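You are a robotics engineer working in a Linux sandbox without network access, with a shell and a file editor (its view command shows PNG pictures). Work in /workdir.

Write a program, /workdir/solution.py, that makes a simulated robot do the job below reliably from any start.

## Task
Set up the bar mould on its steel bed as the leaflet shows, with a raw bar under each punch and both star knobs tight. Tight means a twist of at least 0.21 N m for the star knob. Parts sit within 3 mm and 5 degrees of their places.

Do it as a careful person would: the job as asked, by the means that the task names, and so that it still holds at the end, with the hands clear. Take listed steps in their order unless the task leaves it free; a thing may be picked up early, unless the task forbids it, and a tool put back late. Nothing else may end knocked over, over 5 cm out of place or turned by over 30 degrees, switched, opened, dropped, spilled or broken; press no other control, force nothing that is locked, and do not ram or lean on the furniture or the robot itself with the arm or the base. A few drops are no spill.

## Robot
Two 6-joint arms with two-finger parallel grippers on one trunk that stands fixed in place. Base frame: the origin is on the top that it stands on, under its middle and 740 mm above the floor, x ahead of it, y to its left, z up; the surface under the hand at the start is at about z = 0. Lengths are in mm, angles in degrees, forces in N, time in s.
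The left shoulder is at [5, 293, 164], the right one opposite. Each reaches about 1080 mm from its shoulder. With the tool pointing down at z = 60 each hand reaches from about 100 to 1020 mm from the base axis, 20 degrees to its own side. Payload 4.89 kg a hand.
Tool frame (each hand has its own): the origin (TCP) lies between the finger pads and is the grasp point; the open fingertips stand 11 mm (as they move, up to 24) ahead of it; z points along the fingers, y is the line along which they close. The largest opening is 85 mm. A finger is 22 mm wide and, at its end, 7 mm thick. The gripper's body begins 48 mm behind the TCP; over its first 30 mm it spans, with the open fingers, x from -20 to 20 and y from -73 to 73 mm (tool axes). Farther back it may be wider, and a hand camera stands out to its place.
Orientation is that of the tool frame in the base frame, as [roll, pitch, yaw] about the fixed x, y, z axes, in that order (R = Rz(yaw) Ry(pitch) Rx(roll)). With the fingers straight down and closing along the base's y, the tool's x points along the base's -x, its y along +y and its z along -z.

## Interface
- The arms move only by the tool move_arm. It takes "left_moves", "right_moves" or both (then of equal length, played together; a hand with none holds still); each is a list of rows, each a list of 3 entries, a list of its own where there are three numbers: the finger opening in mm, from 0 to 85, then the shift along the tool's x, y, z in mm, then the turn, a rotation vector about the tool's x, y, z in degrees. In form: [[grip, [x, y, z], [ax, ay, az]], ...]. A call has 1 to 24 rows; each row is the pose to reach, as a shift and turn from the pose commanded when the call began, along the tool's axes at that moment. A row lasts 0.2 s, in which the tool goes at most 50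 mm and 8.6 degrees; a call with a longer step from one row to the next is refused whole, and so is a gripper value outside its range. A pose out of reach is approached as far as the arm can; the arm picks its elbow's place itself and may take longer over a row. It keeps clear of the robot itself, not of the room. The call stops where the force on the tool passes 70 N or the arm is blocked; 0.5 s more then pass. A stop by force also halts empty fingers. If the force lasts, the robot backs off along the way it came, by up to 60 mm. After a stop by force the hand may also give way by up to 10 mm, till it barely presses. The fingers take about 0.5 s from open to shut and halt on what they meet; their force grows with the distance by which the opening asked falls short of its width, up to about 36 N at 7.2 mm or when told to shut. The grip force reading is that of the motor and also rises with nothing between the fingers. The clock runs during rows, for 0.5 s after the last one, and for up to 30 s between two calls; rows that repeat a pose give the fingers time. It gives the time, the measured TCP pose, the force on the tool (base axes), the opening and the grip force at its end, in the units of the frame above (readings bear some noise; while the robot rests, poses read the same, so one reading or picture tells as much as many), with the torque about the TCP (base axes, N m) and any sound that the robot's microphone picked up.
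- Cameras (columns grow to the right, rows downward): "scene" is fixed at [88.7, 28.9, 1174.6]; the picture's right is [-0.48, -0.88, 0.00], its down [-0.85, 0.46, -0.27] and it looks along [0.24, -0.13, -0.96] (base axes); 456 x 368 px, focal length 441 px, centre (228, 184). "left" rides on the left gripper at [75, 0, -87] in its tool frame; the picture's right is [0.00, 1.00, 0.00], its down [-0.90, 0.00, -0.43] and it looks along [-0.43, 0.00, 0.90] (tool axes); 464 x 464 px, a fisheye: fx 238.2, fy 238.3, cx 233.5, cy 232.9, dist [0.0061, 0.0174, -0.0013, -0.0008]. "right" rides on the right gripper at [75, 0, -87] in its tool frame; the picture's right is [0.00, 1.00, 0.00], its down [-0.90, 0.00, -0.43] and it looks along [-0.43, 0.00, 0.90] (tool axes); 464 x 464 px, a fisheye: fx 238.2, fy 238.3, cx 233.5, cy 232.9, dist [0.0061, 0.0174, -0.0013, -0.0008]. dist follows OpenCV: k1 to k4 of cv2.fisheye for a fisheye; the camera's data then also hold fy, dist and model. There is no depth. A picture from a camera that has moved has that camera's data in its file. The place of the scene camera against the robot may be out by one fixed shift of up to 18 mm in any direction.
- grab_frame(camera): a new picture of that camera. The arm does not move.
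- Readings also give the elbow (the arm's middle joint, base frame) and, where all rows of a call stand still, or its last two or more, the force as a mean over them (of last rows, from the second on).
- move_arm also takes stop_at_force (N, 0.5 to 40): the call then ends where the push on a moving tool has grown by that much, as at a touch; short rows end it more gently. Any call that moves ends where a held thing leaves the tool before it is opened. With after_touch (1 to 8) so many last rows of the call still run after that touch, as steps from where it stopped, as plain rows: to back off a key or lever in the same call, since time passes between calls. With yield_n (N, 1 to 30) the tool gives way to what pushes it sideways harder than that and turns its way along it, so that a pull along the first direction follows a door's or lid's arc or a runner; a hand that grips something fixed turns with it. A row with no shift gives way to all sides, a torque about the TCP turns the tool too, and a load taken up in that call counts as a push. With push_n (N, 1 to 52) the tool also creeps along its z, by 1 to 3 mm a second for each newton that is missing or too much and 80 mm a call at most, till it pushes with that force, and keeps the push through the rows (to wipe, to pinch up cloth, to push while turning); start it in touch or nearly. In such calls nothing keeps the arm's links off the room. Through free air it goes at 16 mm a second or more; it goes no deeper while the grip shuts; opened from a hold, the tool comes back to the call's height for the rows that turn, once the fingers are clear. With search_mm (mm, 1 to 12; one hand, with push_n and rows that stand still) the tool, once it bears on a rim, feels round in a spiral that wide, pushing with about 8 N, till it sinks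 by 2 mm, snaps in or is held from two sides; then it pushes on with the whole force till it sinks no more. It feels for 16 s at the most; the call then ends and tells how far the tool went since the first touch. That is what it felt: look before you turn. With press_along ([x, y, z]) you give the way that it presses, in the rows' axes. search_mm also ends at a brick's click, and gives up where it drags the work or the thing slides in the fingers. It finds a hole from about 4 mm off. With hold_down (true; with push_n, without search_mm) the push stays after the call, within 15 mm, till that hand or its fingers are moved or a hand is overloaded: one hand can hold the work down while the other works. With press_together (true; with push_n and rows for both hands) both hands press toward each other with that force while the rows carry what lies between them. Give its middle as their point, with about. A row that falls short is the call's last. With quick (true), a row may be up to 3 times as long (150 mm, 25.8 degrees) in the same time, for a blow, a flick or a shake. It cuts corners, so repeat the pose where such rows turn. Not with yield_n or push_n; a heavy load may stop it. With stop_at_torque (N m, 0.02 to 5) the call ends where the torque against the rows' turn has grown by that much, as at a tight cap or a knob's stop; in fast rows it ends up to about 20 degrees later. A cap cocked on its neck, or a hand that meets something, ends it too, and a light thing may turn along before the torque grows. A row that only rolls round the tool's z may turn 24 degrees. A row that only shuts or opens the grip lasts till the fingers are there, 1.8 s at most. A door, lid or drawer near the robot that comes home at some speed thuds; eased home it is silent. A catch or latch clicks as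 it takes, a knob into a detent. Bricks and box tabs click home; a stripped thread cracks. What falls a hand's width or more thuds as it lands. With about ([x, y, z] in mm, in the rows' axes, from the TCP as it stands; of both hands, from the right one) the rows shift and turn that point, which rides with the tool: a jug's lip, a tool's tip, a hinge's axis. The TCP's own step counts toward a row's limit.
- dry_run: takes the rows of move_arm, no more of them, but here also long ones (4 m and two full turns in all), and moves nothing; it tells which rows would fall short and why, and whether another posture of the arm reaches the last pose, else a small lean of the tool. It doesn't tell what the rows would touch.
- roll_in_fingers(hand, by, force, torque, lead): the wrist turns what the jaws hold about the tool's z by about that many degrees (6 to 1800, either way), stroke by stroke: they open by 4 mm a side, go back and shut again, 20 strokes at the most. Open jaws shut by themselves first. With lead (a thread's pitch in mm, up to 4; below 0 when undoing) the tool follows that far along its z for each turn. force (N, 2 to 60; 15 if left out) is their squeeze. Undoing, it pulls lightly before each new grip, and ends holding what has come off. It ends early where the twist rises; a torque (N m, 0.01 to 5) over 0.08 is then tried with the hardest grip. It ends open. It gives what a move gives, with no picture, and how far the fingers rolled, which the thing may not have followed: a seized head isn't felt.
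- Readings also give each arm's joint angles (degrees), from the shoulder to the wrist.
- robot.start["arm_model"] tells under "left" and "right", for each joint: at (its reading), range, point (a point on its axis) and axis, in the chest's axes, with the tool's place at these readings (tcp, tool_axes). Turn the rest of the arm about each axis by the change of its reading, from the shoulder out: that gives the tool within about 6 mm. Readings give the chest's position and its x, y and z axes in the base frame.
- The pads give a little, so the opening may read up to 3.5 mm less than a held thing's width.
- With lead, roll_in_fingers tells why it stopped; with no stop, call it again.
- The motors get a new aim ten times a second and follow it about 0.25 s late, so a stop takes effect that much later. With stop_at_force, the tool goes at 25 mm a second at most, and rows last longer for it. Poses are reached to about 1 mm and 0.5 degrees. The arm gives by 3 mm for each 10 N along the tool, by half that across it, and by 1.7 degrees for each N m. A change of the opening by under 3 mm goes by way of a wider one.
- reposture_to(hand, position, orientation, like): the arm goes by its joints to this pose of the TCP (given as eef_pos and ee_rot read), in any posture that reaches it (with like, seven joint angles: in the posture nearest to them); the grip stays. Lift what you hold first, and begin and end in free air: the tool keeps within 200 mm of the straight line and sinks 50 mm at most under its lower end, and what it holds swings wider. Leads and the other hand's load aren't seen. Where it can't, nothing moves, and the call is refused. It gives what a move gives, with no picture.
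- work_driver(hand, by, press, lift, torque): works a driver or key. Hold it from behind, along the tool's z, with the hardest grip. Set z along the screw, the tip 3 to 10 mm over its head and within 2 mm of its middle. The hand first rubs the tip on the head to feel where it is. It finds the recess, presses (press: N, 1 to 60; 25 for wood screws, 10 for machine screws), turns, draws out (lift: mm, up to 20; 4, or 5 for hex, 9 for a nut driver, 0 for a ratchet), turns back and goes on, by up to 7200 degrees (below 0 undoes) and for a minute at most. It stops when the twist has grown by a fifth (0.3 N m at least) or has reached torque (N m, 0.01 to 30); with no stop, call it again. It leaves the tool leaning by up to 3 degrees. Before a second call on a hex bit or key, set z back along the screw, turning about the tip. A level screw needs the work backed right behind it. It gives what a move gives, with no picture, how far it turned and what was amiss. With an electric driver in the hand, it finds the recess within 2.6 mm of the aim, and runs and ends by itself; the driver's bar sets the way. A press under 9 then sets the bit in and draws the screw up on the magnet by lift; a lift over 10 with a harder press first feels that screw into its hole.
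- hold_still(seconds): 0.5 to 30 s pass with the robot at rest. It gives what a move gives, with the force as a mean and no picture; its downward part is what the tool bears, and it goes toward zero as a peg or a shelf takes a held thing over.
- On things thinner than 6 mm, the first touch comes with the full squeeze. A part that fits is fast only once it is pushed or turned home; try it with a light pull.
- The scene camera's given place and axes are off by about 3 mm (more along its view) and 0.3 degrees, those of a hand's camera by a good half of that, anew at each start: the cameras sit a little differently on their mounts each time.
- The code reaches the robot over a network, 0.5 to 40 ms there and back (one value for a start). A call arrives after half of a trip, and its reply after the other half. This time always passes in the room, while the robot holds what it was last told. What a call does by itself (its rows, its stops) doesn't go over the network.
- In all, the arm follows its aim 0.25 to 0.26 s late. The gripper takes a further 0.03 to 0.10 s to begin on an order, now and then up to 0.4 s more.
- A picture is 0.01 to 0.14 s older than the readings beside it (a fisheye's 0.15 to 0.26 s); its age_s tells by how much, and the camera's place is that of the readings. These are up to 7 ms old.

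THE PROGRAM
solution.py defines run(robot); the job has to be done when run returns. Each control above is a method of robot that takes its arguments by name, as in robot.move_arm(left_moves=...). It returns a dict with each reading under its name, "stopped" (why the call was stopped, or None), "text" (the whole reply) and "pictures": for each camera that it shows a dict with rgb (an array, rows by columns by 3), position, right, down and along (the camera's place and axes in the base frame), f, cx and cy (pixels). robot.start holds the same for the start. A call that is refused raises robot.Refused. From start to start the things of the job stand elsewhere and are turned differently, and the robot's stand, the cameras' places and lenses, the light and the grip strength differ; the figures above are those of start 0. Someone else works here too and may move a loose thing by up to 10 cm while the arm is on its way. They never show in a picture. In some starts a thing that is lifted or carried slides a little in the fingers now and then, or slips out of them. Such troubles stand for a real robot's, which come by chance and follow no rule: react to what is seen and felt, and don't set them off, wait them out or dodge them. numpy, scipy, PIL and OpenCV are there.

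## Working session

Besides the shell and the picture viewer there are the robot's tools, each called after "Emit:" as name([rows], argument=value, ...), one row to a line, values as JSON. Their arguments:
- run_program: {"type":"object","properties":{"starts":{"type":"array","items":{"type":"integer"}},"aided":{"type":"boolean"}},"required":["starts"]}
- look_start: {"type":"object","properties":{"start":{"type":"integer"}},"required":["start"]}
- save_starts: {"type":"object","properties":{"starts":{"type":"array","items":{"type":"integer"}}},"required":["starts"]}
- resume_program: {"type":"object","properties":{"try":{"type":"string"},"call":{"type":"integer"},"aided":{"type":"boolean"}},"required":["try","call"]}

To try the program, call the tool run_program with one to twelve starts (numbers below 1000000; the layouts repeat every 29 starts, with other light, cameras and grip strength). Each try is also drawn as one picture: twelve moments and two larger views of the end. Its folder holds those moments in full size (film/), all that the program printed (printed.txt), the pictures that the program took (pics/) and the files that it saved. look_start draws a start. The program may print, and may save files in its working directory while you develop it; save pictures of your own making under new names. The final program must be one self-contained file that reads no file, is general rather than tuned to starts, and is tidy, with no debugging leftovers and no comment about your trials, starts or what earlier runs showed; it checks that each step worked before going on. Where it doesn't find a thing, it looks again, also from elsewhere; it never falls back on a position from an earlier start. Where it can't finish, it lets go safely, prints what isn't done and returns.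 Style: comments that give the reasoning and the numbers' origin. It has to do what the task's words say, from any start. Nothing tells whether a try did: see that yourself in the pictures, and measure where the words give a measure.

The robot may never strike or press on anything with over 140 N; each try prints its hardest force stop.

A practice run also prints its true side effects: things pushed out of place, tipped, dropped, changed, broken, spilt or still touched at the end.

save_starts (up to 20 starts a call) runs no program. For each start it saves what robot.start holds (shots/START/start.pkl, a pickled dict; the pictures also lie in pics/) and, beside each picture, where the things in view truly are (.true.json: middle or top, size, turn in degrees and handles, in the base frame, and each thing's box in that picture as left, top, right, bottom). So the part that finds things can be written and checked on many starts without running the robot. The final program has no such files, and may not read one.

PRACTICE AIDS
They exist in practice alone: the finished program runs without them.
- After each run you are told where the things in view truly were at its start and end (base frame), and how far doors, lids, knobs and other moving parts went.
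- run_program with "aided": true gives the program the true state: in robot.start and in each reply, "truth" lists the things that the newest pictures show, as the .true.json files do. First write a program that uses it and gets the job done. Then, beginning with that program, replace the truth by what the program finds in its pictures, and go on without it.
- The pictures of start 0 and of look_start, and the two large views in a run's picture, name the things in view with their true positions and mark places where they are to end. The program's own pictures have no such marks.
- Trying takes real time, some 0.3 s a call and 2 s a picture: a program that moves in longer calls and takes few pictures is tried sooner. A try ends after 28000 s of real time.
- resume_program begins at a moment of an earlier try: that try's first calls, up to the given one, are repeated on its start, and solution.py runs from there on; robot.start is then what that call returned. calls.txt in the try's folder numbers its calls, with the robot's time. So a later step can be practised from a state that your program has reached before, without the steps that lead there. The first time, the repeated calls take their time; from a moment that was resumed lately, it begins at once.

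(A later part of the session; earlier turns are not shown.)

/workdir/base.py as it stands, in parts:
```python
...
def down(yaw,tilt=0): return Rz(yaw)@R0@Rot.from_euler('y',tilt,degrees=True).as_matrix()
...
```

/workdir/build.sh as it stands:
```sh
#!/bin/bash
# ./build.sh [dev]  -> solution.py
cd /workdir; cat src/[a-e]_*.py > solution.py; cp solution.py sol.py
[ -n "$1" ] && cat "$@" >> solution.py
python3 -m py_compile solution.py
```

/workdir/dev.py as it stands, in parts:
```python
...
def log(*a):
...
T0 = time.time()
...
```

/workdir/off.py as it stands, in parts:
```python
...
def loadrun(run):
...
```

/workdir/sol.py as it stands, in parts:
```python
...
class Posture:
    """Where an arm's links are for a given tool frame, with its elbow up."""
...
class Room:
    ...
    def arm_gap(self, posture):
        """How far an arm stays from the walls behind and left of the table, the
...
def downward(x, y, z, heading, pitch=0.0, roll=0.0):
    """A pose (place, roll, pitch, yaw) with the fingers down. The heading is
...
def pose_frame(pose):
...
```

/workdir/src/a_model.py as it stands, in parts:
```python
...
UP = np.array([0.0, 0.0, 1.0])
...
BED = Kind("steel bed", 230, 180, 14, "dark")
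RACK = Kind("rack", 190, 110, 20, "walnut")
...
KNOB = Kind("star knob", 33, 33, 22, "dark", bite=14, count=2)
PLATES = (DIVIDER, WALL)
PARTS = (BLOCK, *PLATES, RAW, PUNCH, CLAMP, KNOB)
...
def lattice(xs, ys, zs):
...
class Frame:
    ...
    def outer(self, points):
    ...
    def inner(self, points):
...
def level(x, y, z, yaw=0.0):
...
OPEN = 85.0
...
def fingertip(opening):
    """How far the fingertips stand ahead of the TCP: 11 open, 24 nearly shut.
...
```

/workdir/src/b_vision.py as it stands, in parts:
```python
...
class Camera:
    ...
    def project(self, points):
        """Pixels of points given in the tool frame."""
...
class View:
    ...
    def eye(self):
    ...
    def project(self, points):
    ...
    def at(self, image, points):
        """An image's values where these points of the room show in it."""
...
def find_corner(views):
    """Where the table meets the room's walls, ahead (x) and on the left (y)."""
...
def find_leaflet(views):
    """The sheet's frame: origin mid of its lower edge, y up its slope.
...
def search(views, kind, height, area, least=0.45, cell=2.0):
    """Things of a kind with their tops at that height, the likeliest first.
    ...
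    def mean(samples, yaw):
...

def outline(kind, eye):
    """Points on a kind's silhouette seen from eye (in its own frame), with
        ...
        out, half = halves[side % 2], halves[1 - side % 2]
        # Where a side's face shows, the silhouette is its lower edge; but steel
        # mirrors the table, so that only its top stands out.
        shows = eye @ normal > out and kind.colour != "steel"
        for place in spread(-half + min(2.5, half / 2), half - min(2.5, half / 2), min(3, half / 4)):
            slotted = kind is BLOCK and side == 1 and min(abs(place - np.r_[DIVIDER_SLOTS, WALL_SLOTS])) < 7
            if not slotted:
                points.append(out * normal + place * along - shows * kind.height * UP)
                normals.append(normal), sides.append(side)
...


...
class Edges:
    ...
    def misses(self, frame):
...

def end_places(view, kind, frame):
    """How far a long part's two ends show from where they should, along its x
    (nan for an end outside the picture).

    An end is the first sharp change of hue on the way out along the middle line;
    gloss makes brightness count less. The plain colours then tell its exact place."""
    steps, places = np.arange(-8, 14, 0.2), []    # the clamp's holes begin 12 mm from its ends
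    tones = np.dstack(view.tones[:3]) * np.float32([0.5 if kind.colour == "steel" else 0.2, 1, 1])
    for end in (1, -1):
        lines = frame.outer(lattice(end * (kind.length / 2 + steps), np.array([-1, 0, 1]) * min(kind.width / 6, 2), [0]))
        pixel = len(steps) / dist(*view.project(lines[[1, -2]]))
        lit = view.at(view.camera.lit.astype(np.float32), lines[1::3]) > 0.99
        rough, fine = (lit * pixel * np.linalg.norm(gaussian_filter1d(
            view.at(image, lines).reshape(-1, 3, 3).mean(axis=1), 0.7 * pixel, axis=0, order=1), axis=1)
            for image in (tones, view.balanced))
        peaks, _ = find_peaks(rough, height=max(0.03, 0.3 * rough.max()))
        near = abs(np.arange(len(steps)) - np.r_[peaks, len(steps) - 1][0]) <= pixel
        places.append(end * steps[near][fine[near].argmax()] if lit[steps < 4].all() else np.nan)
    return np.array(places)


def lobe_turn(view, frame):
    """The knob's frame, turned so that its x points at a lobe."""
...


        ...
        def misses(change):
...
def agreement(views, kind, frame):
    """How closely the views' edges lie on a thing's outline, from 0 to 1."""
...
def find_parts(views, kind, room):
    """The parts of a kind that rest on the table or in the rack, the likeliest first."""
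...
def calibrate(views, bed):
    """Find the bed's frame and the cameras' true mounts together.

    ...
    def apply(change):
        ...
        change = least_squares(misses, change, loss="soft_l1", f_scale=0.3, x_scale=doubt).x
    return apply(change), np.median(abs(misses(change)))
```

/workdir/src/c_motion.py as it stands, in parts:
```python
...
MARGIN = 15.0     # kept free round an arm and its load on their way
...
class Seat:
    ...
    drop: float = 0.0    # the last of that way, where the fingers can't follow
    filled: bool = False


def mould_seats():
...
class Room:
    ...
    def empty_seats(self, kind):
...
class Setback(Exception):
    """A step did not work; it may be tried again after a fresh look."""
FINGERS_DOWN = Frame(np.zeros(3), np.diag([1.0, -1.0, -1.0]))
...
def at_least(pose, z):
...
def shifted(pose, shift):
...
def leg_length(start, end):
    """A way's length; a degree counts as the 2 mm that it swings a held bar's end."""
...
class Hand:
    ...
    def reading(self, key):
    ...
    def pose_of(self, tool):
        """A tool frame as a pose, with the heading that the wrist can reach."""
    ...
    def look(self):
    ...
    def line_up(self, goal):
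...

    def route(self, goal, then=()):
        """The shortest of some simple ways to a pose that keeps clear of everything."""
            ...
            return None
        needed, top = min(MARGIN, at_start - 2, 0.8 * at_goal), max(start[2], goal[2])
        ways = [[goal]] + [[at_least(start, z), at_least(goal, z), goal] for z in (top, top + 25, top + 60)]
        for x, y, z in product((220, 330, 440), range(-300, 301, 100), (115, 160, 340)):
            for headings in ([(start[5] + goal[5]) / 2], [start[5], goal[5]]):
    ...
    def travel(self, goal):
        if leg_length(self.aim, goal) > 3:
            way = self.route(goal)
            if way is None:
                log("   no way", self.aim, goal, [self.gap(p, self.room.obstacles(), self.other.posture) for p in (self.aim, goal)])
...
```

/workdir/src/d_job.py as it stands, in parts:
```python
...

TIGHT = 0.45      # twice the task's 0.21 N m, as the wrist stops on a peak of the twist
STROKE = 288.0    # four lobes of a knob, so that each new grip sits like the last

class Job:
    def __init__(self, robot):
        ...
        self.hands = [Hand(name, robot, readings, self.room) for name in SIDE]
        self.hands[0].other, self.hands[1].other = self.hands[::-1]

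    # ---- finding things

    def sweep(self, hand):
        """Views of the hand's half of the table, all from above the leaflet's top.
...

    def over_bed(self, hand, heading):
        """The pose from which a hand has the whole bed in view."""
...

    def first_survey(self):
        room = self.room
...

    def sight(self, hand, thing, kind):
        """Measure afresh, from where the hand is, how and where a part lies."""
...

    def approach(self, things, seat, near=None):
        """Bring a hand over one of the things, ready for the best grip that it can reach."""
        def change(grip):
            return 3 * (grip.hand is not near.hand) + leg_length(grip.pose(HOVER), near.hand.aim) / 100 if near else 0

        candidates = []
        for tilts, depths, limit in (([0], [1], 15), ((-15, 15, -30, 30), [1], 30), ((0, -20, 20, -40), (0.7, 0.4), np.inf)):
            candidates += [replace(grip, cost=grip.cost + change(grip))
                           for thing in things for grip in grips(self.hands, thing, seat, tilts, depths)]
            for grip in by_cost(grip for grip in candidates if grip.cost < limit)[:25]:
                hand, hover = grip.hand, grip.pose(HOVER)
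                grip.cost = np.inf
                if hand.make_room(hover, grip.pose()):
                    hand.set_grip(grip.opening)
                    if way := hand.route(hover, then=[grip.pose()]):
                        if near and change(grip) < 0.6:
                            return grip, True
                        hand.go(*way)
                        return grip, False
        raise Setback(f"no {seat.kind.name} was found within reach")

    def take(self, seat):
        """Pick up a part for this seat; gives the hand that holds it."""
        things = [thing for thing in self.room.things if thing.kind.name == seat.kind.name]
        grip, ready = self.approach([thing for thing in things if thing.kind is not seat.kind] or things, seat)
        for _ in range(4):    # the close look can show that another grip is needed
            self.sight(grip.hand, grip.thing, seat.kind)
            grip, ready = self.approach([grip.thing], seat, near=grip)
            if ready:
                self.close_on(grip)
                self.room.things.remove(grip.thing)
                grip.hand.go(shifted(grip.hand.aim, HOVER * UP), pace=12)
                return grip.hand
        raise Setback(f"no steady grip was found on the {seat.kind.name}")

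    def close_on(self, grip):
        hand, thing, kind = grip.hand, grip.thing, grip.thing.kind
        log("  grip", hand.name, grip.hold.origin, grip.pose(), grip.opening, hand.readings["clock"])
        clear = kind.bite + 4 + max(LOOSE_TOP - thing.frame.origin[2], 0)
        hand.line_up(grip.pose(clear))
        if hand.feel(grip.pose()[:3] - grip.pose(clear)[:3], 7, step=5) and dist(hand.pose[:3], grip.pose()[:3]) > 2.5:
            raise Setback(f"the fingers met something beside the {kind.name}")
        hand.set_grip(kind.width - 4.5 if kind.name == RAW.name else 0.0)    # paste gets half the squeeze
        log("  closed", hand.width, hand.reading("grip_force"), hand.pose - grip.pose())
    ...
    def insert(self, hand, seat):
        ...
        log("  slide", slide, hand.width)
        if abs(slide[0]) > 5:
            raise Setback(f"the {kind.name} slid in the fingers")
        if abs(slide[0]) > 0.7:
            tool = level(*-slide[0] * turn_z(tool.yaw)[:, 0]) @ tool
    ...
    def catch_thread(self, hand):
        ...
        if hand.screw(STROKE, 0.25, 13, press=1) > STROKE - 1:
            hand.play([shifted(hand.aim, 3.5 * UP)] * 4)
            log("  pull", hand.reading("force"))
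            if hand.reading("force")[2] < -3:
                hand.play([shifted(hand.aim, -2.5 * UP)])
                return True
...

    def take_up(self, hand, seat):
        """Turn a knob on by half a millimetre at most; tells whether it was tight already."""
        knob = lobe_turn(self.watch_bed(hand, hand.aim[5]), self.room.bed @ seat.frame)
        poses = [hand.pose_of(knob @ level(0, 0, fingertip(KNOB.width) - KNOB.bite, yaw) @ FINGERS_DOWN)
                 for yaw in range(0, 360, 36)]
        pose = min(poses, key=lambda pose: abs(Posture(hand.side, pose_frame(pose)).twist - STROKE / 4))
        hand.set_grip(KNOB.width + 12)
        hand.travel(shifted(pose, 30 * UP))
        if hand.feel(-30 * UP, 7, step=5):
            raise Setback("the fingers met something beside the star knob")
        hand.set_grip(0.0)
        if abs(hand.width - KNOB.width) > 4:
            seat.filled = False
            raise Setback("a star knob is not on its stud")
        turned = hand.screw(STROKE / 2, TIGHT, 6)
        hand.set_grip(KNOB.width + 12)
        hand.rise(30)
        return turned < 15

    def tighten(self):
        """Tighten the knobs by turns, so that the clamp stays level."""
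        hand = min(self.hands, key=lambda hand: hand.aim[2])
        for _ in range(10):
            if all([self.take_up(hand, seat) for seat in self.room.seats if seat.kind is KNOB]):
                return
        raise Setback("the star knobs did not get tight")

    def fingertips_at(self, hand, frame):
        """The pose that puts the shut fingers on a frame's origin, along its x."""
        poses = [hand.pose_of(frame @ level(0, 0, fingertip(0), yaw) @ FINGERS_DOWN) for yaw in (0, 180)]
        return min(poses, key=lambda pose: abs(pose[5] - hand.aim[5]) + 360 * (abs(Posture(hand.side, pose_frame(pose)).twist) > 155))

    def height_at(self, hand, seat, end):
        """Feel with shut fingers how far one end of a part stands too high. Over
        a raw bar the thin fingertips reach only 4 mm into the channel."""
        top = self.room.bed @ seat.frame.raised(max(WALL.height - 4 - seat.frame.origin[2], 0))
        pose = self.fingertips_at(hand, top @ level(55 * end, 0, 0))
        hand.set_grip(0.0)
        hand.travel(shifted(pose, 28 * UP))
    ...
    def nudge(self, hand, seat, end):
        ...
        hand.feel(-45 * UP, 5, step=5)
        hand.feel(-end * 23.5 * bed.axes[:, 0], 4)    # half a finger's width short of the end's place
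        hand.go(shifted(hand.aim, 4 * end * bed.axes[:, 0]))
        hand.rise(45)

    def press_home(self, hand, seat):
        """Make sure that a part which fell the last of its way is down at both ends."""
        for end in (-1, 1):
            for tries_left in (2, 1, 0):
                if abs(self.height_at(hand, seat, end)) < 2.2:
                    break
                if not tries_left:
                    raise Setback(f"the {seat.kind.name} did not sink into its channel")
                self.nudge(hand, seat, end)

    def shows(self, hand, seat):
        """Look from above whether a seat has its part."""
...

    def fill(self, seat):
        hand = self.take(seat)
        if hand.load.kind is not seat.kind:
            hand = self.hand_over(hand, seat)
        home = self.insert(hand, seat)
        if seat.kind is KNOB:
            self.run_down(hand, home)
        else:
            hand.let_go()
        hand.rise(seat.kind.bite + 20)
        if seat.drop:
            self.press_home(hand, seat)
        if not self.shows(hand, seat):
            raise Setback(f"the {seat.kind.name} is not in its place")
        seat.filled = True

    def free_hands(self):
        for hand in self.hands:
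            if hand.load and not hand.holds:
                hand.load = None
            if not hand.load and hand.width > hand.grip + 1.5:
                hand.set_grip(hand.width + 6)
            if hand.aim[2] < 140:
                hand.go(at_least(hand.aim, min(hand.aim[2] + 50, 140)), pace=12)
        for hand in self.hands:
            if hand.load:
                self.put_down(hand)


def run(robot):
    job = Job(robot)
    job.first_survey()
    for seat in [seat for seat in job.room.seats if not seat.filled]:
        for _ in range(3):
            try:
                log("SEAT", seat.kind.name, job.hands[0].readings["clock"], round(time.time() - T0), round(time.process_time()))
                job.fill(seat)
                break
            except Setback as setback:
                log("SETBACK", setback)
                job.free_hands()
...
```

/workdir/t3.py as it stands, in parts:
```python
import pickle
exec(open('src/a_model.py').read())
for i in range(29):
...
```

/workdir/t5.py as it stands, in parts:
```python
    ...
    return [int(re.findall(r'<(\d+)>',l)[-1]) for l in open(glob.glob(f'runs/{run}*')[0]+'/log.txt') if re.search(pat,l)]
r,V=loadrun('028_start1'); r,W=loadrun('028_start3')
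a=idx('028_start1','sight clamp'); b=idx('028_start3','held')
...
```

View /workdir/v/m.png

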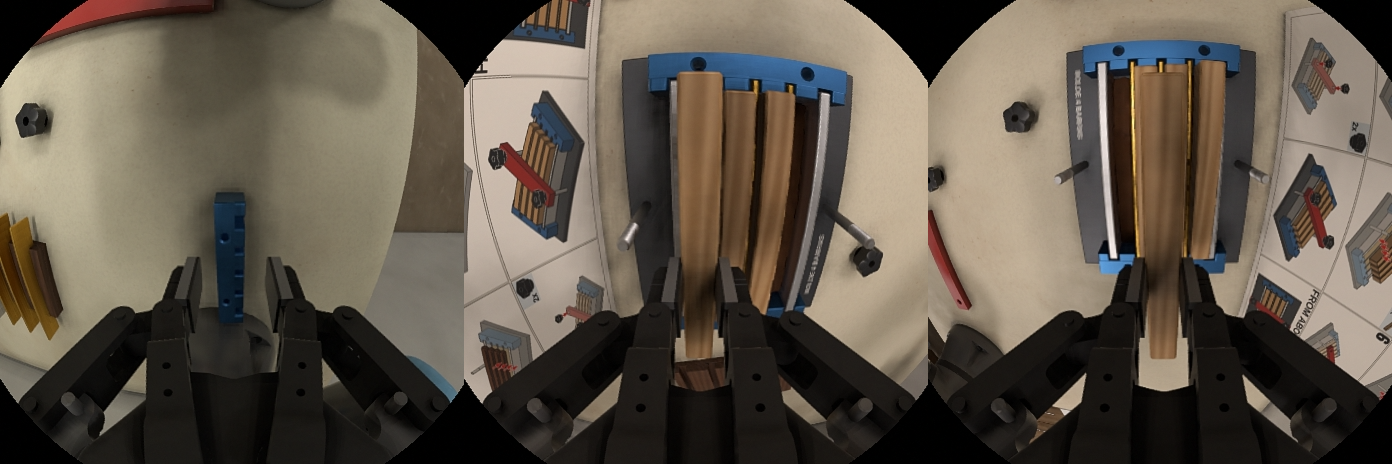

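```bash
cd /workdir && for s in 7 11; do sed -n '/SEAT tighten/,$p' runs/029_start$s/log.txt | grep -E "screw" | head -9 | cut -c1-170; done; grep -E "pull|screw|insert|lined" runs/029_start7/log.txt | grep -B4 -A1 pull | cut -c1-170 | sed -n 7,30p; python3 - <<'EOF'
from off import *
room,V=loadrun('029_start8')
print(room.sheet.origin,room.sheet.yaw,room.corner,room.bed.origin)
for p in [(625.5,-291,120,239),(625.5,-291,160,239),(600,-291,120,239),(550,-291,120,239),(500,-291,120,239),(440,-300,160,239),(440,-300,160,269),(440,-100,160,269),(400,111,159,269)]:
    P=Posture(-1,pose_frame(downward(*p))); print(p,room.arm_gap(P),P.twist)
EOF
grep -B8 "no way" runs/029_start8/log.txt | cut -c1-700
```

```text
  screw 144.00 144.00 [   1.2    -0.11   -0.65   -0.14    0.62 -144.17] [ 2.3 -8.6  0.5] [-0.13  0.28  0.04] 32.80
  screw 144.00 144.00 [  -1.64   -0.44   -0.91    0.13    0.36 -143.87] [-6.1  2.1  0.2] [ 0.03 -0.1   0.09] 32.90
  screw 144.00 144.00 [   0.36   -1.41    0.76   -0.22    0.55 -143.59] [ 1.2 -6.7  1.9] [-0.15 -0.2   0.15] 32.90
  screw 144.00 80.42 [ -1.01  -0.53  -0.06   0.23   0.46 -80.42] [ 1.3 -1.6 -0.5] [-0.19  0.27 -0.27] 31.00
  screw 144.00 52.80 [  0.13  -0.38  -0.31   0.1    0.09 -52.8 ] [-0.7  0.9  0.6] [-0.19 -0.15 -0.28] 31.50
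  screw 144.00 20.17 [ -1.62   0.06  -1.6   -0.38   0.05 -20.17] [ 1.1 -0.7  0.3] [ 0.03 -0.15 -0.33] 31.30
  screw 144.00 18.09 [ -0.3   -0.51  -0.08  -0.04   0.02 -18.09] [ 2.2 -2.   0.4] [ 0.1   0.15 -0.34] 31.60
  screw 144.00 19.72 [  0.1    0.66   1.2   -0.08  -0.02 -19.72] [ 0.2  0.5 -0.4] [ 0.   -0.15 -0.37] 31.20
  screw 144.00 18.36 [ -1.37  -0.67   0.22  -0.11   0.25 -18.36] [0.4 1.4 0.7] [-0.29 -0.27 -0.26] 31.20
  screw 144.00 144.00 [   1.5    -0.25    0.04   -0.02    0.08 -143.92] [ 2.1 -1.8  3.1] [-0.19 -0.08  0.09] 33.00
  screw 144.00 144.00 [   0.46   -1.32    0.22    0.25    0.11 -143.47] [-1.6 -5.7  4.1] [-0.07  0.19  0.3 ] 31.20
  screw 144.00 85.98 [  0.65  -0.35   0.37  -0.07   0.23 -85.98] [-0.4  0.9 -0.4] [-0.13 -0.19 -0.1 ] 31.40
  screw 144.00 15.66 [ -0.63   0.    -0.12  -0.1   -0.06 -15.66] [ 0.3  0.8 -0.1] [ 0.13  0.16 -0.33] 31.90
  screw 144.00 18.59 [  1.    -0.47   1.21   0.21   0.14 -18.59] [-0.8 -0.7  1.2] [ 0.   -0.29 -0.11] 31.30
  screw 144.00 23.74 [ -0.26   0.97  -0.19  -0.1    0.04 -23.74] [ 1.9  0.2 -0.4] [ 0.11  0.09 -0.27] 31.20
  screw 144.00 17.52 [  0.54   0.93   0.44   0.04   0.14 -17.52] [-0.3  2.  -0.3] [-0.07 -0.13 -0.23] 31.40
  screw 144.00 22.72 [ -1.25   0.16   0.18   0.     0.04 -22.72] [-1.5  1.1  0.9] [-0.17 -0.24 -0.22] 31.00
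  screw 144.00 17.71 [  0.81   0.22  -0.03   0.41   0.17 -17.71] [0.7 0.9 0.9] [-0.09 -0.27 -0.13] 31.10
--
  insert 9.09 True
  lined [ 0.29  0.57 14.99 -0.11  0.01  0.18]
  insert 8.39 True
  screw 288.00 288.00 [  -0.3    0.4   -0.2    0.2    0.1 -288.2] [-4.  -1.3  2.3] [-0.04  0.11  0.02] 32.70
  pull [ 0.6  0.4 -1.3]
  lined [ 0.18  0.37 15.09 -0.01 -0.09  0.18]
  insert 7.99 True
  screw 288.00 288.00 [  -1.    -1.1   -1.1   -0.1    0.7 -288.3] [-7.6 -5.   6.4] [0.   0.17 0.01] 32.70
  pull [-5.  -3.1 -2.8]
  lined [ 0.19  0.26 15.98 -0.01  0.51 -0.12]
--
  insert 10.28 True
  lined [-0.31 -0.01 14.99 -0.31 -0.19 -0.12]
  insert 8.89 True
  screw 288.00 288.00 [  -0.8   -0.8   -1.2    0.6    0.8 -287.9] [-8.1  4.1  6.2] [0.2  0.12 0.04] 32.70
  pull [-6.  -2.7 -2.9]
  lined [ 0.58 -0.33 16.69  0.19  0.01 -0.22]
--
  insert 12.38 True
  lined [-0.22 -0.02 15.39  0.1  -0.1  -0.27]
  insert 7.69 True
  screw 288.00 288.00 [  -0.7   -1.    -0.7    0.     0.4 -288. ] [-0.8 -6.8 -0.7] [-0.01  0.09  0.02] 33.00
  pull [-0.7 -4.4 -9.1]
[550.01  -0.16   0.  ] -85.5 [765 645] [398.74  71.52  14.  ]
(625.5, -291, 120, 239) 59.075903897891905 59.50711253388408
(625.5, -291, 160, 239) 70.92747146840497 59.50711253388408
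(600, -291, 120, 239) 72.99016984361762 59.53111213087641
(550, -291, 120, 239) 105.02767441548502 59.58544843349489
(500, -291, 120, 239) 141.27009362803958 59.65219073824903
(440, -300, 160, 239) 191.07590454473683 61.12381221176952
(440, -300, 160, 269) 191.07590454473683 91.12381221176952
(440, -100, 160, 269) 187.224443624565 64.5474030620943
(400, 111, 159, 269) 203.73910242753396 43.901649789030216
<80>  bed [ 0.17 -0.19 -0.  ] -0.02 [1. 1. 1. 1.]
  shows 0.93
SEAT punch 553.90 615 38
<81>  sight punch [ 617.79 -303.85   32.  ] 58.96 [1. 1. 1. 1.] 0.97 0.90
  sight punch [ 617.23 -305.03   18.  ] 52.93 [0.   0.15 1.   0.13] 0.96 0.08
  grip right [15.   -0.   13.39] [ 625.52 -291.     45.39  180.      0.    238.96] 30 560.90
  closed 18.00 27.2 [-0.02 -0.   -0.99 -0.1  -0.1  -0.26]
<82>  held [ 0.2 -0.2]
   no way [ 625.51 -291.05  120.25  179.93   -0.03  238.87] [399.82 111.62 159.   180.     0.   268.98] [np.float64(30.0), np.float64(30.0)]
```

```bash
cd /workdir && for s in 6 7 8 9 11; do echo start $s; sed -n '/SEAT star/,/SEAT tighten/p' runs/029_start$s/log.txt | grep -E "closed|insert|pull" | sed -E 's/ +/ /g' | cut -c1-60 | tr '\n' ';' ; echo; done;  sed -n '/SEAT tighten/,$p' runs/029_start8/log.txt | grep -E "screw" | head -7 | cut -c1-170; grep -E "^(<[0-9]+>)*stock" runs/029_start8/log.txt | head -7
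```

```text
start 6
 closed 33.00 31.7 [ 0.8 0.32 -0.14 -0. -0. -0.14]; insert 7.30 True; pull [ 3.2 5.8 -8.5]; closed 32.80 31.9 [ 0.49 -0.59 0.76 0.1 0.1 0.07]; insert 8.51 True; pull [-4.6 -1.2 -4.7];
start 7
 closed 32.80 35.8 [ 0.73 -0.31 0.46 -0.4 -0. 0.29]; insert 7.01 True; pull [-0.8 3.2 -5.2]; closed 32.70 35.4 [-1.8 0.07 0.86 -0.1 0.1 -0.06]; insert 9.09 True; insert 8.39 True; pull [ 0.6 0.4 -1.3]; insert 7.99 True; pull [-5. -3.1 -2.8]; insert 9.88 True; insert 10.28 True; insert 8.89 True; pull [-6. -2.7 -2.9]; insert 9.59 True; insert 12.38 True; closed 33.00 35.5 [ 1.22 0.66 -0.24 -0. -0. 0.27]; insert 7.69 True; pull [-0.7 -4.4 -9.1];
start 8
 closed 32.80 27.1 [ 0.85 -0.8 -0.34 0. -0.1 0.07]; insert 7.40 True; pull [ 0.9 -1. -7.1]; closed 32.40 26.5 [ 0.67 0.65 -0.44 -0.2 -0.3 -0.36]; insert 8.40 True; pull [-5.1 5.9 -5.4];
start 9
 closed 32.60 35.1 [-0.67 1.44 0.66 0. -0. -0.07]; insert 7.47 True; pull [ 8.7 -6.5 -8.4]; closed 32.80 35.9 [ 0.6 -0.05 -0.64 -0.1 -0.2 -0.07]; insert 9.04 True; insert 8.24 True; pull [-2.4 -0.1 -7.7];
start 11
 closed 32.60 33.0 [-1.36 -0.11 3.26 -0.1 -0.1 0.05]; insert 7.40 True; pull [ 6.5 -7.8 -9.4]; closed 33.00 32.5 [ 1.29 -0.45 -0.44 0. -0.1 -0.08]; insert 8.00 True; pull [-2.7 0.9 -6.8];
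  screw 144.00 144.00 [   0.32   -0.02   -0.03   -0.05    0.06 -143.43] [ 0.3 -0.6 -1.1] [ 0.01 -0.01  0.11] 32.90
  screw 144.00 60.67 [ -1.04   0.02   1.25  -0.1   -0.09 -60.67] [-0.8 -0.9  0.6] [ 0.    0.05 -0.32] 31.30
  screw 144.00 75.37 [  0.63  -0.13  -0.16   0.     0.27 -75.37] [ 1.5 -0.5  1.8] [-0.02 -0.05 -0.31] 31.70
  screw 144.00 22.81 [ -0.2    1.6   -0.62   0.    -0.03 -22.81] [-0.6  1.8  0.5] [ 0.02  0.18 -0.01] 31.60
  screw 144.00 21.84 [  0.28   0.32   1.04   0.11   0.21 -21.84] [ 0.4 -0.1  0. ] [-0.03 -0.08 -0.27] 31.60
  screw 144.00 24.36 [ -0.18   1.46   0.68  -0.13  -0.29 -24.36] [-0.3 -0.6 -0.2] [ 0.03  0.   -0.06] 31.70
  screw 144.00 22.82 [  0.6    0.85   1.51   0.3   -0.19 -22.82] [ 1.3  0.6 -0.4] [-0.07  0.26 -0.23] 31.80
stock end block [(150, 218, 29, 150, 0.53), (306, 281, 30, 79, 0.48)]
stock brass divider [(369, 338, 38, 92, 0.67), (447, 340, 38, 92, 0.62), (408, 339, 38, 92, 0.59)]
stock side wall [(484, 342, 37, 92, 0.78), (521, 343, 37, 92, 0.75), (646, -531, 29, 0, 0.38)]
stock raw bar [(251, -202, 11, 93, 0.62), (303, -226, 11, 100, 0.6), (208, -206, 11, 95, 0.57), (117, -39, 11, 72, 0.56)]
stock punch [(500, -230, 32, 93, 0.82), (155, -273, 31, 82, 0.79), (618, -304, 31, 59, 0.76), (410, -170, 32, 127, 0.75)]
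stock clamp bar [(275, 44, 14, 90, 0.82)]
stock star knob [(202, 134, 22, 7, 0.84), (140, 117, 21, 29, 0.82), (95, -344, 21, 0, 0.33)]
```

```bash
cd /workdir && grep -h "bed \[.*sheet" runs/02[89]*/log.txt | sed -E 's/<[0-9]+>//g' | cut -c1-50 | tr '\n' ';'; cp -r src src_029 && python3 - <<'EOF'
import re
def sub(path, old, new):
    s=open(path).read()
    assert s.count(old)==1,(path,old,s.count(old))
    open(path,'w').write(s.replace(old,new))
def block(path, start, end, new):
    s=open(path).read()
    i=s.index(start); j=s.index(end,i) if end else len(s)
    open(path,'w').write(s[:i]+new+s[j:])
open('ed.py','w').write('''A,B,C,D='src/a_model.py','src/b_vision.py','src/c_motion.py','src/d_job.py'
def sub(path, old, new):
    s=open(path).read()
    assert s.count(old)==1,(path,old,s.count(old))
    open(path,'w').write(s.replace(old,new))
def block(path, start, end, new):
    s=open(path).read()
    assert s.count(start)==1,(start,s.count(start))
    i=s.index(start); j=s.index(end,i) if end else len(s)
    open(path,'w').write(s[:i]+new+s[j:])
''')
A,B,C,D='src/a_model.py','src/b_vision.py','src/c_motion.py','src/d_job.py'
block(B,'def end_places','def lobe_turn','''def end_places(view, kind, frame):
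    """How far a long part's two ends show from where they should, along its x
    (nan for an end outside the picture).

    An end is the first sharp change of hue on the way out along the middle line.
    Gloss makes brightness count less, and a chamfer doubles the edge within 2.4 mm."""
    step = 0.2
    steps, places = np.arange(-8, 14, step), []    # the clamp's holes begin 12 mm from its ends
    tones = np.dstack(view.tones[:3]) * np.float32([0.5 if kind.colour == "steel" else 0.2, 1, 1])
    for end in (1, -1):
        depth = edge_depth(kind, end * frame.inner(view.eye.origin)[0] - kind.length / 2)
        lines = frame.outer(lattice(end * (kind.length / 2 + steps), np.arange(-1, 2) * min(kind.width / 6, 2), [-depth]))
        pixel = len(steps) / dist(*view.project(lines[[1, -2]]))
        lit = view.at(view.camera.lit.astype(np.float32), lines[1::3]) > 0.99
        profile = view.at(tones, lines).reshape(-1, 3, 3).mean(axis=1)
        change = lit * pixel * np.linalg.norm(gaussian_filter1d(profile, 0.7 * pixel, axis=0, order=1), axis=1)
        peaks, _ = find_peaks(change, height=max(0.03, 0.3 * change.max()), distance=round(2.4 / step))
        places.append(end * steps[np.r_[peaks, -1][0]] if lit[steps < 4].all() else np.nan)
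    return np.array(places)


''')
sub(B,'''def outline(kind, eye):''','''def edge_depth(kind, beyond):
    """How far below the top a side's silhouette lies, for an eye that far beyond the side.

    Where a side's face shows, that is its lower edge; but steel mirrors the
    table, so that only its top stands out."""
    return kind.height if beyond > 0 and kind.colour != "steel" else 0.0


def outline(kind, eye):''')
sub(B,'''        # Where a side's face shows, the silhouette is its lower edge; but steel
        # mirrors the table, so that only its top stands out.
        shows = eye @ normal > out and kind.colour != "steel"
''','''        depth = edge_depth(kind, eye @ normal - out)
''')
sub(B,'shows * kind.height * UP','depth * UP')

# route: a second pass with a narrower margin, more via points
sub(C,'def route(self, goal, then=()):','def route(self, goal, then=(), margin=MARGIN):')
sub(C,'min(MARGIN, at_start - 2','min(margin, at_start - 2')
sub(C,'range(-300, 301, 100), (115','range(-400, 401, 100), (115')
sub(C,'''            way = self.route(goal)
''','''            way = self.route(goal) or self.route(goal, margin=MARGIN / 3)
''')

sub(D,'''TIGHT = 0.45      # twice the task's 0.21 N m, as the wrist stops on a peak of the twist
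''','''TIGHT = 0.38      # the task's 0.21 N m with a reserve, for readings scatter by 0.03
PATIENCE = 8      # setbacks in a row after which the job is given up
''')
sub(D,'''        self.hands[0].other, self.hands[1].other = self.hands[::-1]
''','''        self.hands[0].other, self.hands[1].other = self.hands[::-1]
        self.tried = []    # the grips that were begun for the seat in hand
        self.calibrated = self.tight = False
''')
block(D,'    def sweep(self, hand):','    def over_bed','''    def sweep(self, hand, shift=0.0):
        """Views of the hand's half of the table, all from above the leaflet's top.
        The arm's links stay within the width of its foot, and so off any wall."""
        views = []
        for x, y, z, pitch in ((570, 290, 310, 0), (480, 80, 310, 0), (290, 120, 270, -30), (370, 300, 300, -20)):
            hand.go(downward(x - shift, (y - shift) * hand.side, z, 180, pitch))
            views.append(hand.look())
        hand.go(hand.parks[0])
        return views

    def peer(self, hand):
        """Views into the table's corners: beside the leaflet, the arm's foot and the mast."""
        views = []
        for x, y, z, turn in ((620, 380, 200, 0), (420, 460, 200, 0), (260, 460, 200, 0), (160, 200, 200, 0),
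                              (330, 200, 200, 90), (330, 0, 200, -90)):
            if way := hand.route(downward(x, y * hand.side, z, 180 + turn * hand.side)):
                hand.go(*way)
                views.append(hand.look())
        hand.travel(hand.parks[0])
        return views

''')
block(D,'    def first_survey(self):','    def sight(','''    def first_survey(self, shift):
        """Find the walls, the leaflet and the bed, and calibrate the cameras; gives the views."""
        room = self.room
        for hand in sorted(self.hands, key=lambda hand: -hand.side * hand.aim[1]):
            hand.go(hand.parks[0])
        views = [view for hand in self.hands for view in self.sweep(hand, shift)]
        room.corner, room.sheet = find_corner(views), find_leaflet(views)
        beds = search(views, BED, BED.height, room.area, cell=3)
        room.bed = beds[0].frame if beds and room.sheet else None
        if room.bed is None:
            raise Setback("the bed or the leaflet was not seen")
        close = [view for hand in self.hands[::-1] for view in self.circle_bed(hand)]
        room.bed = calibrate(views + close, room.bed)
        log("bed", room.bed.origin, room.bed.yaw, np.array([agreement([view], BED, room.bed) for view in close]), "sheet", room.sheet.origin, room.sheet.yaw, room.corner)
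        self.calibrated = min((agreement([view], BED, room.bed) for view in close), default=0) > 0.25
        if not self.calibrated:
            raise Setback("the views of the bed don't agree")
        return views

    def survey(self, setbacks):
        """Take stock from above; after more than one setback, from other places too."""
        if self.room.bed:
            self.free_hands()
            self.park()
        shift = 15.0 * (setbacks % 3)
        if self.calibrated:
            views = [view for hand in self.hands for view in self.sweep(hand, shift)]
            if setbacks > 1:
                views += [view for hand in self.hands for view in self.peer(hand)]
        else:
            views = self.first_survey(shift)
        self.take_stock(views)

    def take_stock(self, views):
        room = self.room
        room.things = search(views, RACK, RACK.height, room.area, least=0.3)[:1]
        for kind in PARTS:
            if wanted := len(room.empty_seats(kind)):
                found = [thing for thing in find_parts(views, kind, room)
                         if (abs(room.bed.inner(thing.frame.origin)[:2]) > (BED.length / 2, BED.width / 2)).any()]
                log("stock", kind.name, [(*t.frame.origin.astype(int).tolist(), round(t.frame.yaw), round(float(t.score), 2)) for t in found])
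                room.things += sorted(found, key=lambda thing: 0.15 * len(self.tries_at(thing)) - thing.score)[:wanted]

    def tries_at(self, thing):
        return [grip for grip in self.tried if dist(grip.thing.frame.origin, thing.frame.origin) < 25]

''')
block(D,'    def approach(self','    def close_on','''    def approach(self, things, seat, near=None):
        """Bring a hand over one of the things, ready for the best grip that it can reach.

        Gives the grip, and whether it is so like the one called near that the hand stayed."""
        def change(grip):
            return 3 * (grip.hand is not near.hand) + leg_length(grip.pose(HOVER), near.hand.aim) / 100 if near else 0

        def repetition(grip):    # what has failed is better tried another way
            return sum(1 + 5 * (leg_length(old.pose(), grip.pose()) < 40) for old in self.tries_at(grip.thing))

        candidates = []
        for tilts, depths, limit in (([0], [1], 15), ((-15, 15, -30, 30), [1], 30), ((0, -20, 20, -40), (0.7, 0.4), np.inf)):
            candidates += [replace(grip, cost=grip.cost + change(grip) + repetition(grip))
                           for thing in things for grip in grips(self.hands, thing, seat, tilts, depths)]
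            for grip in by_cost(grip for grip in candidates if grip.cost < limit)[:25]:
                hand, hover = grip.hand, grip.pose(HOVER)
                grip.cost = np.inf
                if hand.make_room(hover, grip.pose()):
                    hand.set_grip(grip.opening)
                    if way := hand.route(hover, then=[grip.pose()]):
                        if near and change(grip) < 0.6:
                            return grip, True
                        hand.go(*way)
                        return grip, False
        raise Setback(f"no {seat.kind.name} was found within reach")

    def take(self, seat):
        """Pick up a part for this seat; gives the hand that holds it."""
        grip, _ = self.approach([thing for thing in self.room.things if thing.kind.name == seat.kind.name], seat)
        try:
            for _ in range(4):    # the close look can show that another grip is needed
                self.sight(grip.hand, grip.thing, seat.kind)
                grip, ready = self.approach([grip.thing], seat, near=grip)
                if ready:
                    self.close_on(grip)
                    self.room.things.remove(grip.thing)
                    grip.hand.go(shifted(grip.hand.aim, HOVER * UP), pace=12)
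                    return grip.hand
            raise Setback(f"no steady grip was found on the {seat.kind.name}")
        finally:
            self.tried.append(grip)

''')
sub(D,'''        hand.set_grip(kind.width - 4.5 if''','''        if kind is KNOB:    # it is going to turn about the TCP
            hand.line_up(grip.pose())
        hand.set_grip(kind.width - 4.5 if''')
sub(D,'''        if abs(slide[0]) > 5:''','''        if abs(slide[0]) > 3.5:''')
sub(D,'''        if abs(slide[0]) > 0.7:''','''        if abs(slide[0]) > (1.5 if kind in PLATES else 0.7):    # less is noise, the more so on glossy metal''')
sub(D,'''3.5 * UP)] * 4)''','''4.5 * UP)] * 4)''')
sub(D,'''[2] < -3:
                hand.play([shifted(hand.aim, -2.5 * UP)])''','''[2] < -5:    # friction on the stud makes 3 N at most
                hand.play([shifted(hand.aim, -3.5 * UP)])''')
block(D,'    def take_up(self','    def fingertips_at','''    def take_up(self, hand, seat):
        """Turn a knob on by half a millimetre at most; tells whether it was tight already.

        The twist is read at rest between small steps: after a stop by torque the
        wrist springs back, which could undo the knob."""
        knob = lobe_turn(self.watch_bed(hand, hand.aim[5]), self.room.bed @ seat.frame)
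        poses = [hand.pose_of(knob @ level(0, 0, fingertip(KNOB.width) - KNOB.bite, yaw) @ FINGERS_DOWN)
                 for yaw in range(0, 360, 36)]
        pose = min(poses, key=lambda pose: abs(Posture(hand.side, pose_frame(pose)).twist - STROKE / 4))
        hand.set_grip(KNOB.width + 12)
        hand.travel(shifted(pose, 30 * UP))
        if hand.feel(-30 * UP, 7, step=5):
            raise Setback("the fingers met something beside the star knob")
        hand.line_up(pose)
        hand.set_grip(0.0)
        if abs(hand.width - KNOB.width) > 4:
            seat.filled = seat.checked = False
            raise Setback("a star knob is not on its stud")
        turned = twist = 0.0
        while turned < STROKE / 2 and twist < TIGHT:
            step = 16.0 if twist < TIGHT / 3 and turned else 8.0
            hand.screw(step, 2 * TIGHT, 4)
            turned, twist = turned + step, hand.reading("moment")[2]
        log("  twist", turned, twist)
        hand.set_grip(KNOB.width + 12)
        hand.rise(30)
        return turned <= 48    # the pads creep by up to half a lobe before they hold

    def tighten(self):
        """Tighten the knobs by turns, so that the clamp stays level."""
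        hand = self.lowest_first()[0]
        for _ in range(15):
            if all([self.take_up(hand, seat) for seat in self.room.seats if seat.kind is KNOB]):
                self.tight = True
                return
        raise Setback("the star knobs did not get tight")

''')
sub(D,'''        hand.feel(-end * 23.5 * bed.axes[:, 0], 4)    # half a finger's width short of the end's place
''','''        hand.feel(-end * 26 * bed.axes[:, 0], 4, step=2)    # the fingers' edge comes 2 mm past the end's place
''')
block(D,'    def press_home(self','    def shows(','''    def press_home(self, hand, seat):
        """Make sure that a part which fell the last of its way is down at both ends."""
        for _ in range(3):
            heights = {end: self.height_at(hand, seat, end) for end in (-1, 1)}
            if max(heights.values()) < 2.2:
                return
            self.nudge(hand, seat, max(heights, key=heights.get))
        raise Setback(f"the {seat.kind.name} did not sink into its channel")

''')
block(D,'    def fill(self, seat):',None,'''    def fill(self, seat):
        """Fetch a part and fit it."""
        hand = self.take(seat)
        if hand.load.kind is not seat.kind:
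            hand = self.hand_over(hand, seat)
        home = self.insert(hand, seat)
        seat.filled = True
        if seat.kind is KNOB:
            self.run_down(hand, home)
        else:
            hand.let_go()
        hand.rise(seat.kind.bite + 20)

    def check(self, seat):
        """Make sure, by touch and by eye, that a fitted part sits in its place."""
        hand = self.lowest_first()[0]
        if seat.drop:
            self.press_home(hand, seat)
        seat.filled = seat.checked = self.shows(hand, seat)
        if not seat.checked:
            raise Setback(f"the {seat.kind.name} is not in its place")
        self.tried = []

    # ---- the whole

    def lowest_first(self):
        return sorted(self.hands, key=lambda hand: hand.aim[2])

    def free_hands(self):
        """Back out of whatever was going on, and put down what is still held."""
        for hand in self.hands:
            if hand.load and not hand.holds:
                hand.load = None
            if not hand.load and hand.width > hand.grip + 1.5:
                hand.set_grip(min(hand.width + 6, OPEN))
            if hand.aim[2] < 140:
                hand.go(at_least(hand.aim, min(hand.aim[2] + 50, 140)), pace=12)
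        for hand in self.hands:
            if hand.load:
                self.put_down(hand)

    def park(self):
        for hand in self.lowest_first():
            hand.travel(hand.parks[0])
            hand.set_grip(OPEN)

    def work(self):
        """Do the steps in order; after a setback, look afresh and go on from there."""
        setbacks, informed = 0, False
        while not self.tight and setbacks < PATIENCE:
            try:
                if not informed:
                    self.survey(setbacks)
                    informed = True
                seat = next((seat for seat in self.room.seats if not seat.checked), None)
                log("SEAT", seat.kind.name if seat else "tighten", self.hands[0].readings["clock"], round(time.time() - T0), round(time.process_time()))
                if seat is None:
                    self.tighten()
                else:
                    if not seat.filled:
                        self.fill(seat)
                    self.check(seat)
                setbacks = 0
            except (Setback, self.robot.Refused) as trouble:
                print("Setback:", trouble)
                log("SETBACK", trouble)
                setbacks, informed = setbacks + 1, False

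    def leave(self):
        """End with empty hands, high over the table."""
        for _ in range(3):
            try:
                if self.room.bed:
                    self.free_hands()
                    self.park()
                return
            except (Setback, self.robot.Refused) as trouble:
                print("Setback:", trouble)
        print("Not done: the hands are not parked.")


def run(robot):
    job = Job(robot)
    job.work()
    job.leave()
    missing = [seat.kind.name for seat in job.room.seats if not seat.checked]
    if missing:
        print("Not done: fitting", ", ".join(missing))
    print("The mould is set up and both knobs are tight." if job.tight else "Not done: tightening the star knobs.")
    log("SEAT DONE", job.hands[0].readings["clock"], round(time.time() - T0))
''')
sub(C,'''    filled: bool = False
''','''    filled: bool = False
    checked: bool = False
''')
sub(B,'''    return apply(change), np.median(abs(misses(change)))''','''    return apply(change)''')
EOF
./build.sh dev.py && python3 - <<'EOF'
from off import *
for run in ['029_start6','029_start7','029_start10','029_start11','029_start12','028_start1']:
    room,V=loadrun(run)
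    import re
    t=open(f'runs/{run}/log.txt').read()
    n=max(int(x) for x in re.findall(r'<(\d+)>',t[:t.index('bed [')]))+1
    bed=calibrate(V[:n],room.bed)
    print(run,n,np.array([agreement([v],BED,bed) for v in V[8:n]]),np.array([agreement([v],BED,bed@level(20,0,0)) for v in V[8:12]]),np.array([agreement([v],BED,bed@level(20,5,0)) for v in V[8:12]]))
EOF
```

```text
bed [419.22 -40.73  14.  ] 92.29 0.18 sheet [564. ;bed [447.65 -49.23  14.  ] 92.51 0.17 sheet [568. ;bed [383.64 -60.78  14.  ] 88.51 0.13 sheet [564. ;bed [422.91  65.34  14.  ] 80.49 0.13 sheet [564. ;bed [351.5  -77.32  14.  ] 90.33 0.15 sheet [ 520.;bed [367.59 -91.61  14.  ] 90.53 0.15 sheet [516. ;bed [449.26 -32.23  14.  ] 93.37 0.19 sheet [568. ;bed [390.97  28.01  14.  ] 89.71 0.13 sheet [508. ;bed [445.56  31.77  14.  ] 86.60 0.16 sheet [556. ;bed [437.05  25.51  14.  ] 95.77 0.15 sheet [568. ;bed [399.14  71.39  14.  ] 88.97 0.16 sheet [544. ;bed [428.96 -76.26  14.  ] 101.79 0.18 sheet [568.;029_start6 16 [0.86 0.91 0.92 0.85 0.89 0.87 0.87 0.92] [0.46 0.46 0.48 0.42] [0.02 0.01 0.   0.01]
029_start7 16 [0.89 0.93 0.9  0.87 0.85 0.91 0.87 0.91] [0.48 0.47 0.48 0.42] [0.01 0.03 0.   0.01]
029_start10 16 [0.87 0.85 0.91 0.87 0.92 0.93 0.85 0.88] [0.47 0.4  0.48 0.46] [0.   0.01 0.01 0.01]
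029_start11 16 [0.88 0.92 0.93 0.9  0.74 0.88 0.94 0.84] [0.45 0.46 0.48 0.46] [0.   0.01 0.   0.  ]
029_start12 16 [0.84 0.93 0.87 0.55 0.83 0.9  0.85 0.82] [0.45 0.48 0.44 0.33] [0.03 0.01 0.01 0.01]
028_start1 16 [0.89 0.85 0.9  0.88 0.89 0.92 0.76 0.89] [0.47 0.42 0.48 0.45] [0.02 0.02 0.01 0.01]
```

```bash
cd /workdir && python3 - <<'EOF'
from ed import *
sub(D,'''        self.calibrated = min((agreement([view], BED, room.bed) for view in close), default=0) > 0.25
''','''        # A bed that was moved meanwhile fits with two of its four sides at best.
        self.calibrated = len(close) > 3 and agreement(close, BED, room.bed) > 0.65
''')
EOF
cat > lg.sh <<'EOF'
#!/bin/bash
for R in /workdir/runs/$1*; do echo -n "${R##*/}: "
grep -E "SEAT|slide|SETB|MOVED|!!|SLIP|nudge|AGAIN|no way|pull|twist|put down" $R/log.txt | sed -E 's/<[0-9]+>//g; s/SEAT (end |brass |side |star )?([a-z]).*/|\2/; s/ +/ /g; s/ slide \[ ?-?0\.[0-6]? .*//; s/ slide \[ ?([-0-9.a-z]+).*/ \1/; s/SETBACK the/ !/; s/pull \[.* ([-0-9.]+) ?\]/p\1/; s/twist ([0-9]+)\.00 /t\1:/; s/put down.*/putdown/; s/np.float64//g' | cut -c1-150 | tr -d '\n'; echo; grep -A30 Traceback $R/printed.txt | tail -4 | cut -c1-200; done
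EOF
./build.sh dev.py
```

```text
(no output)
```

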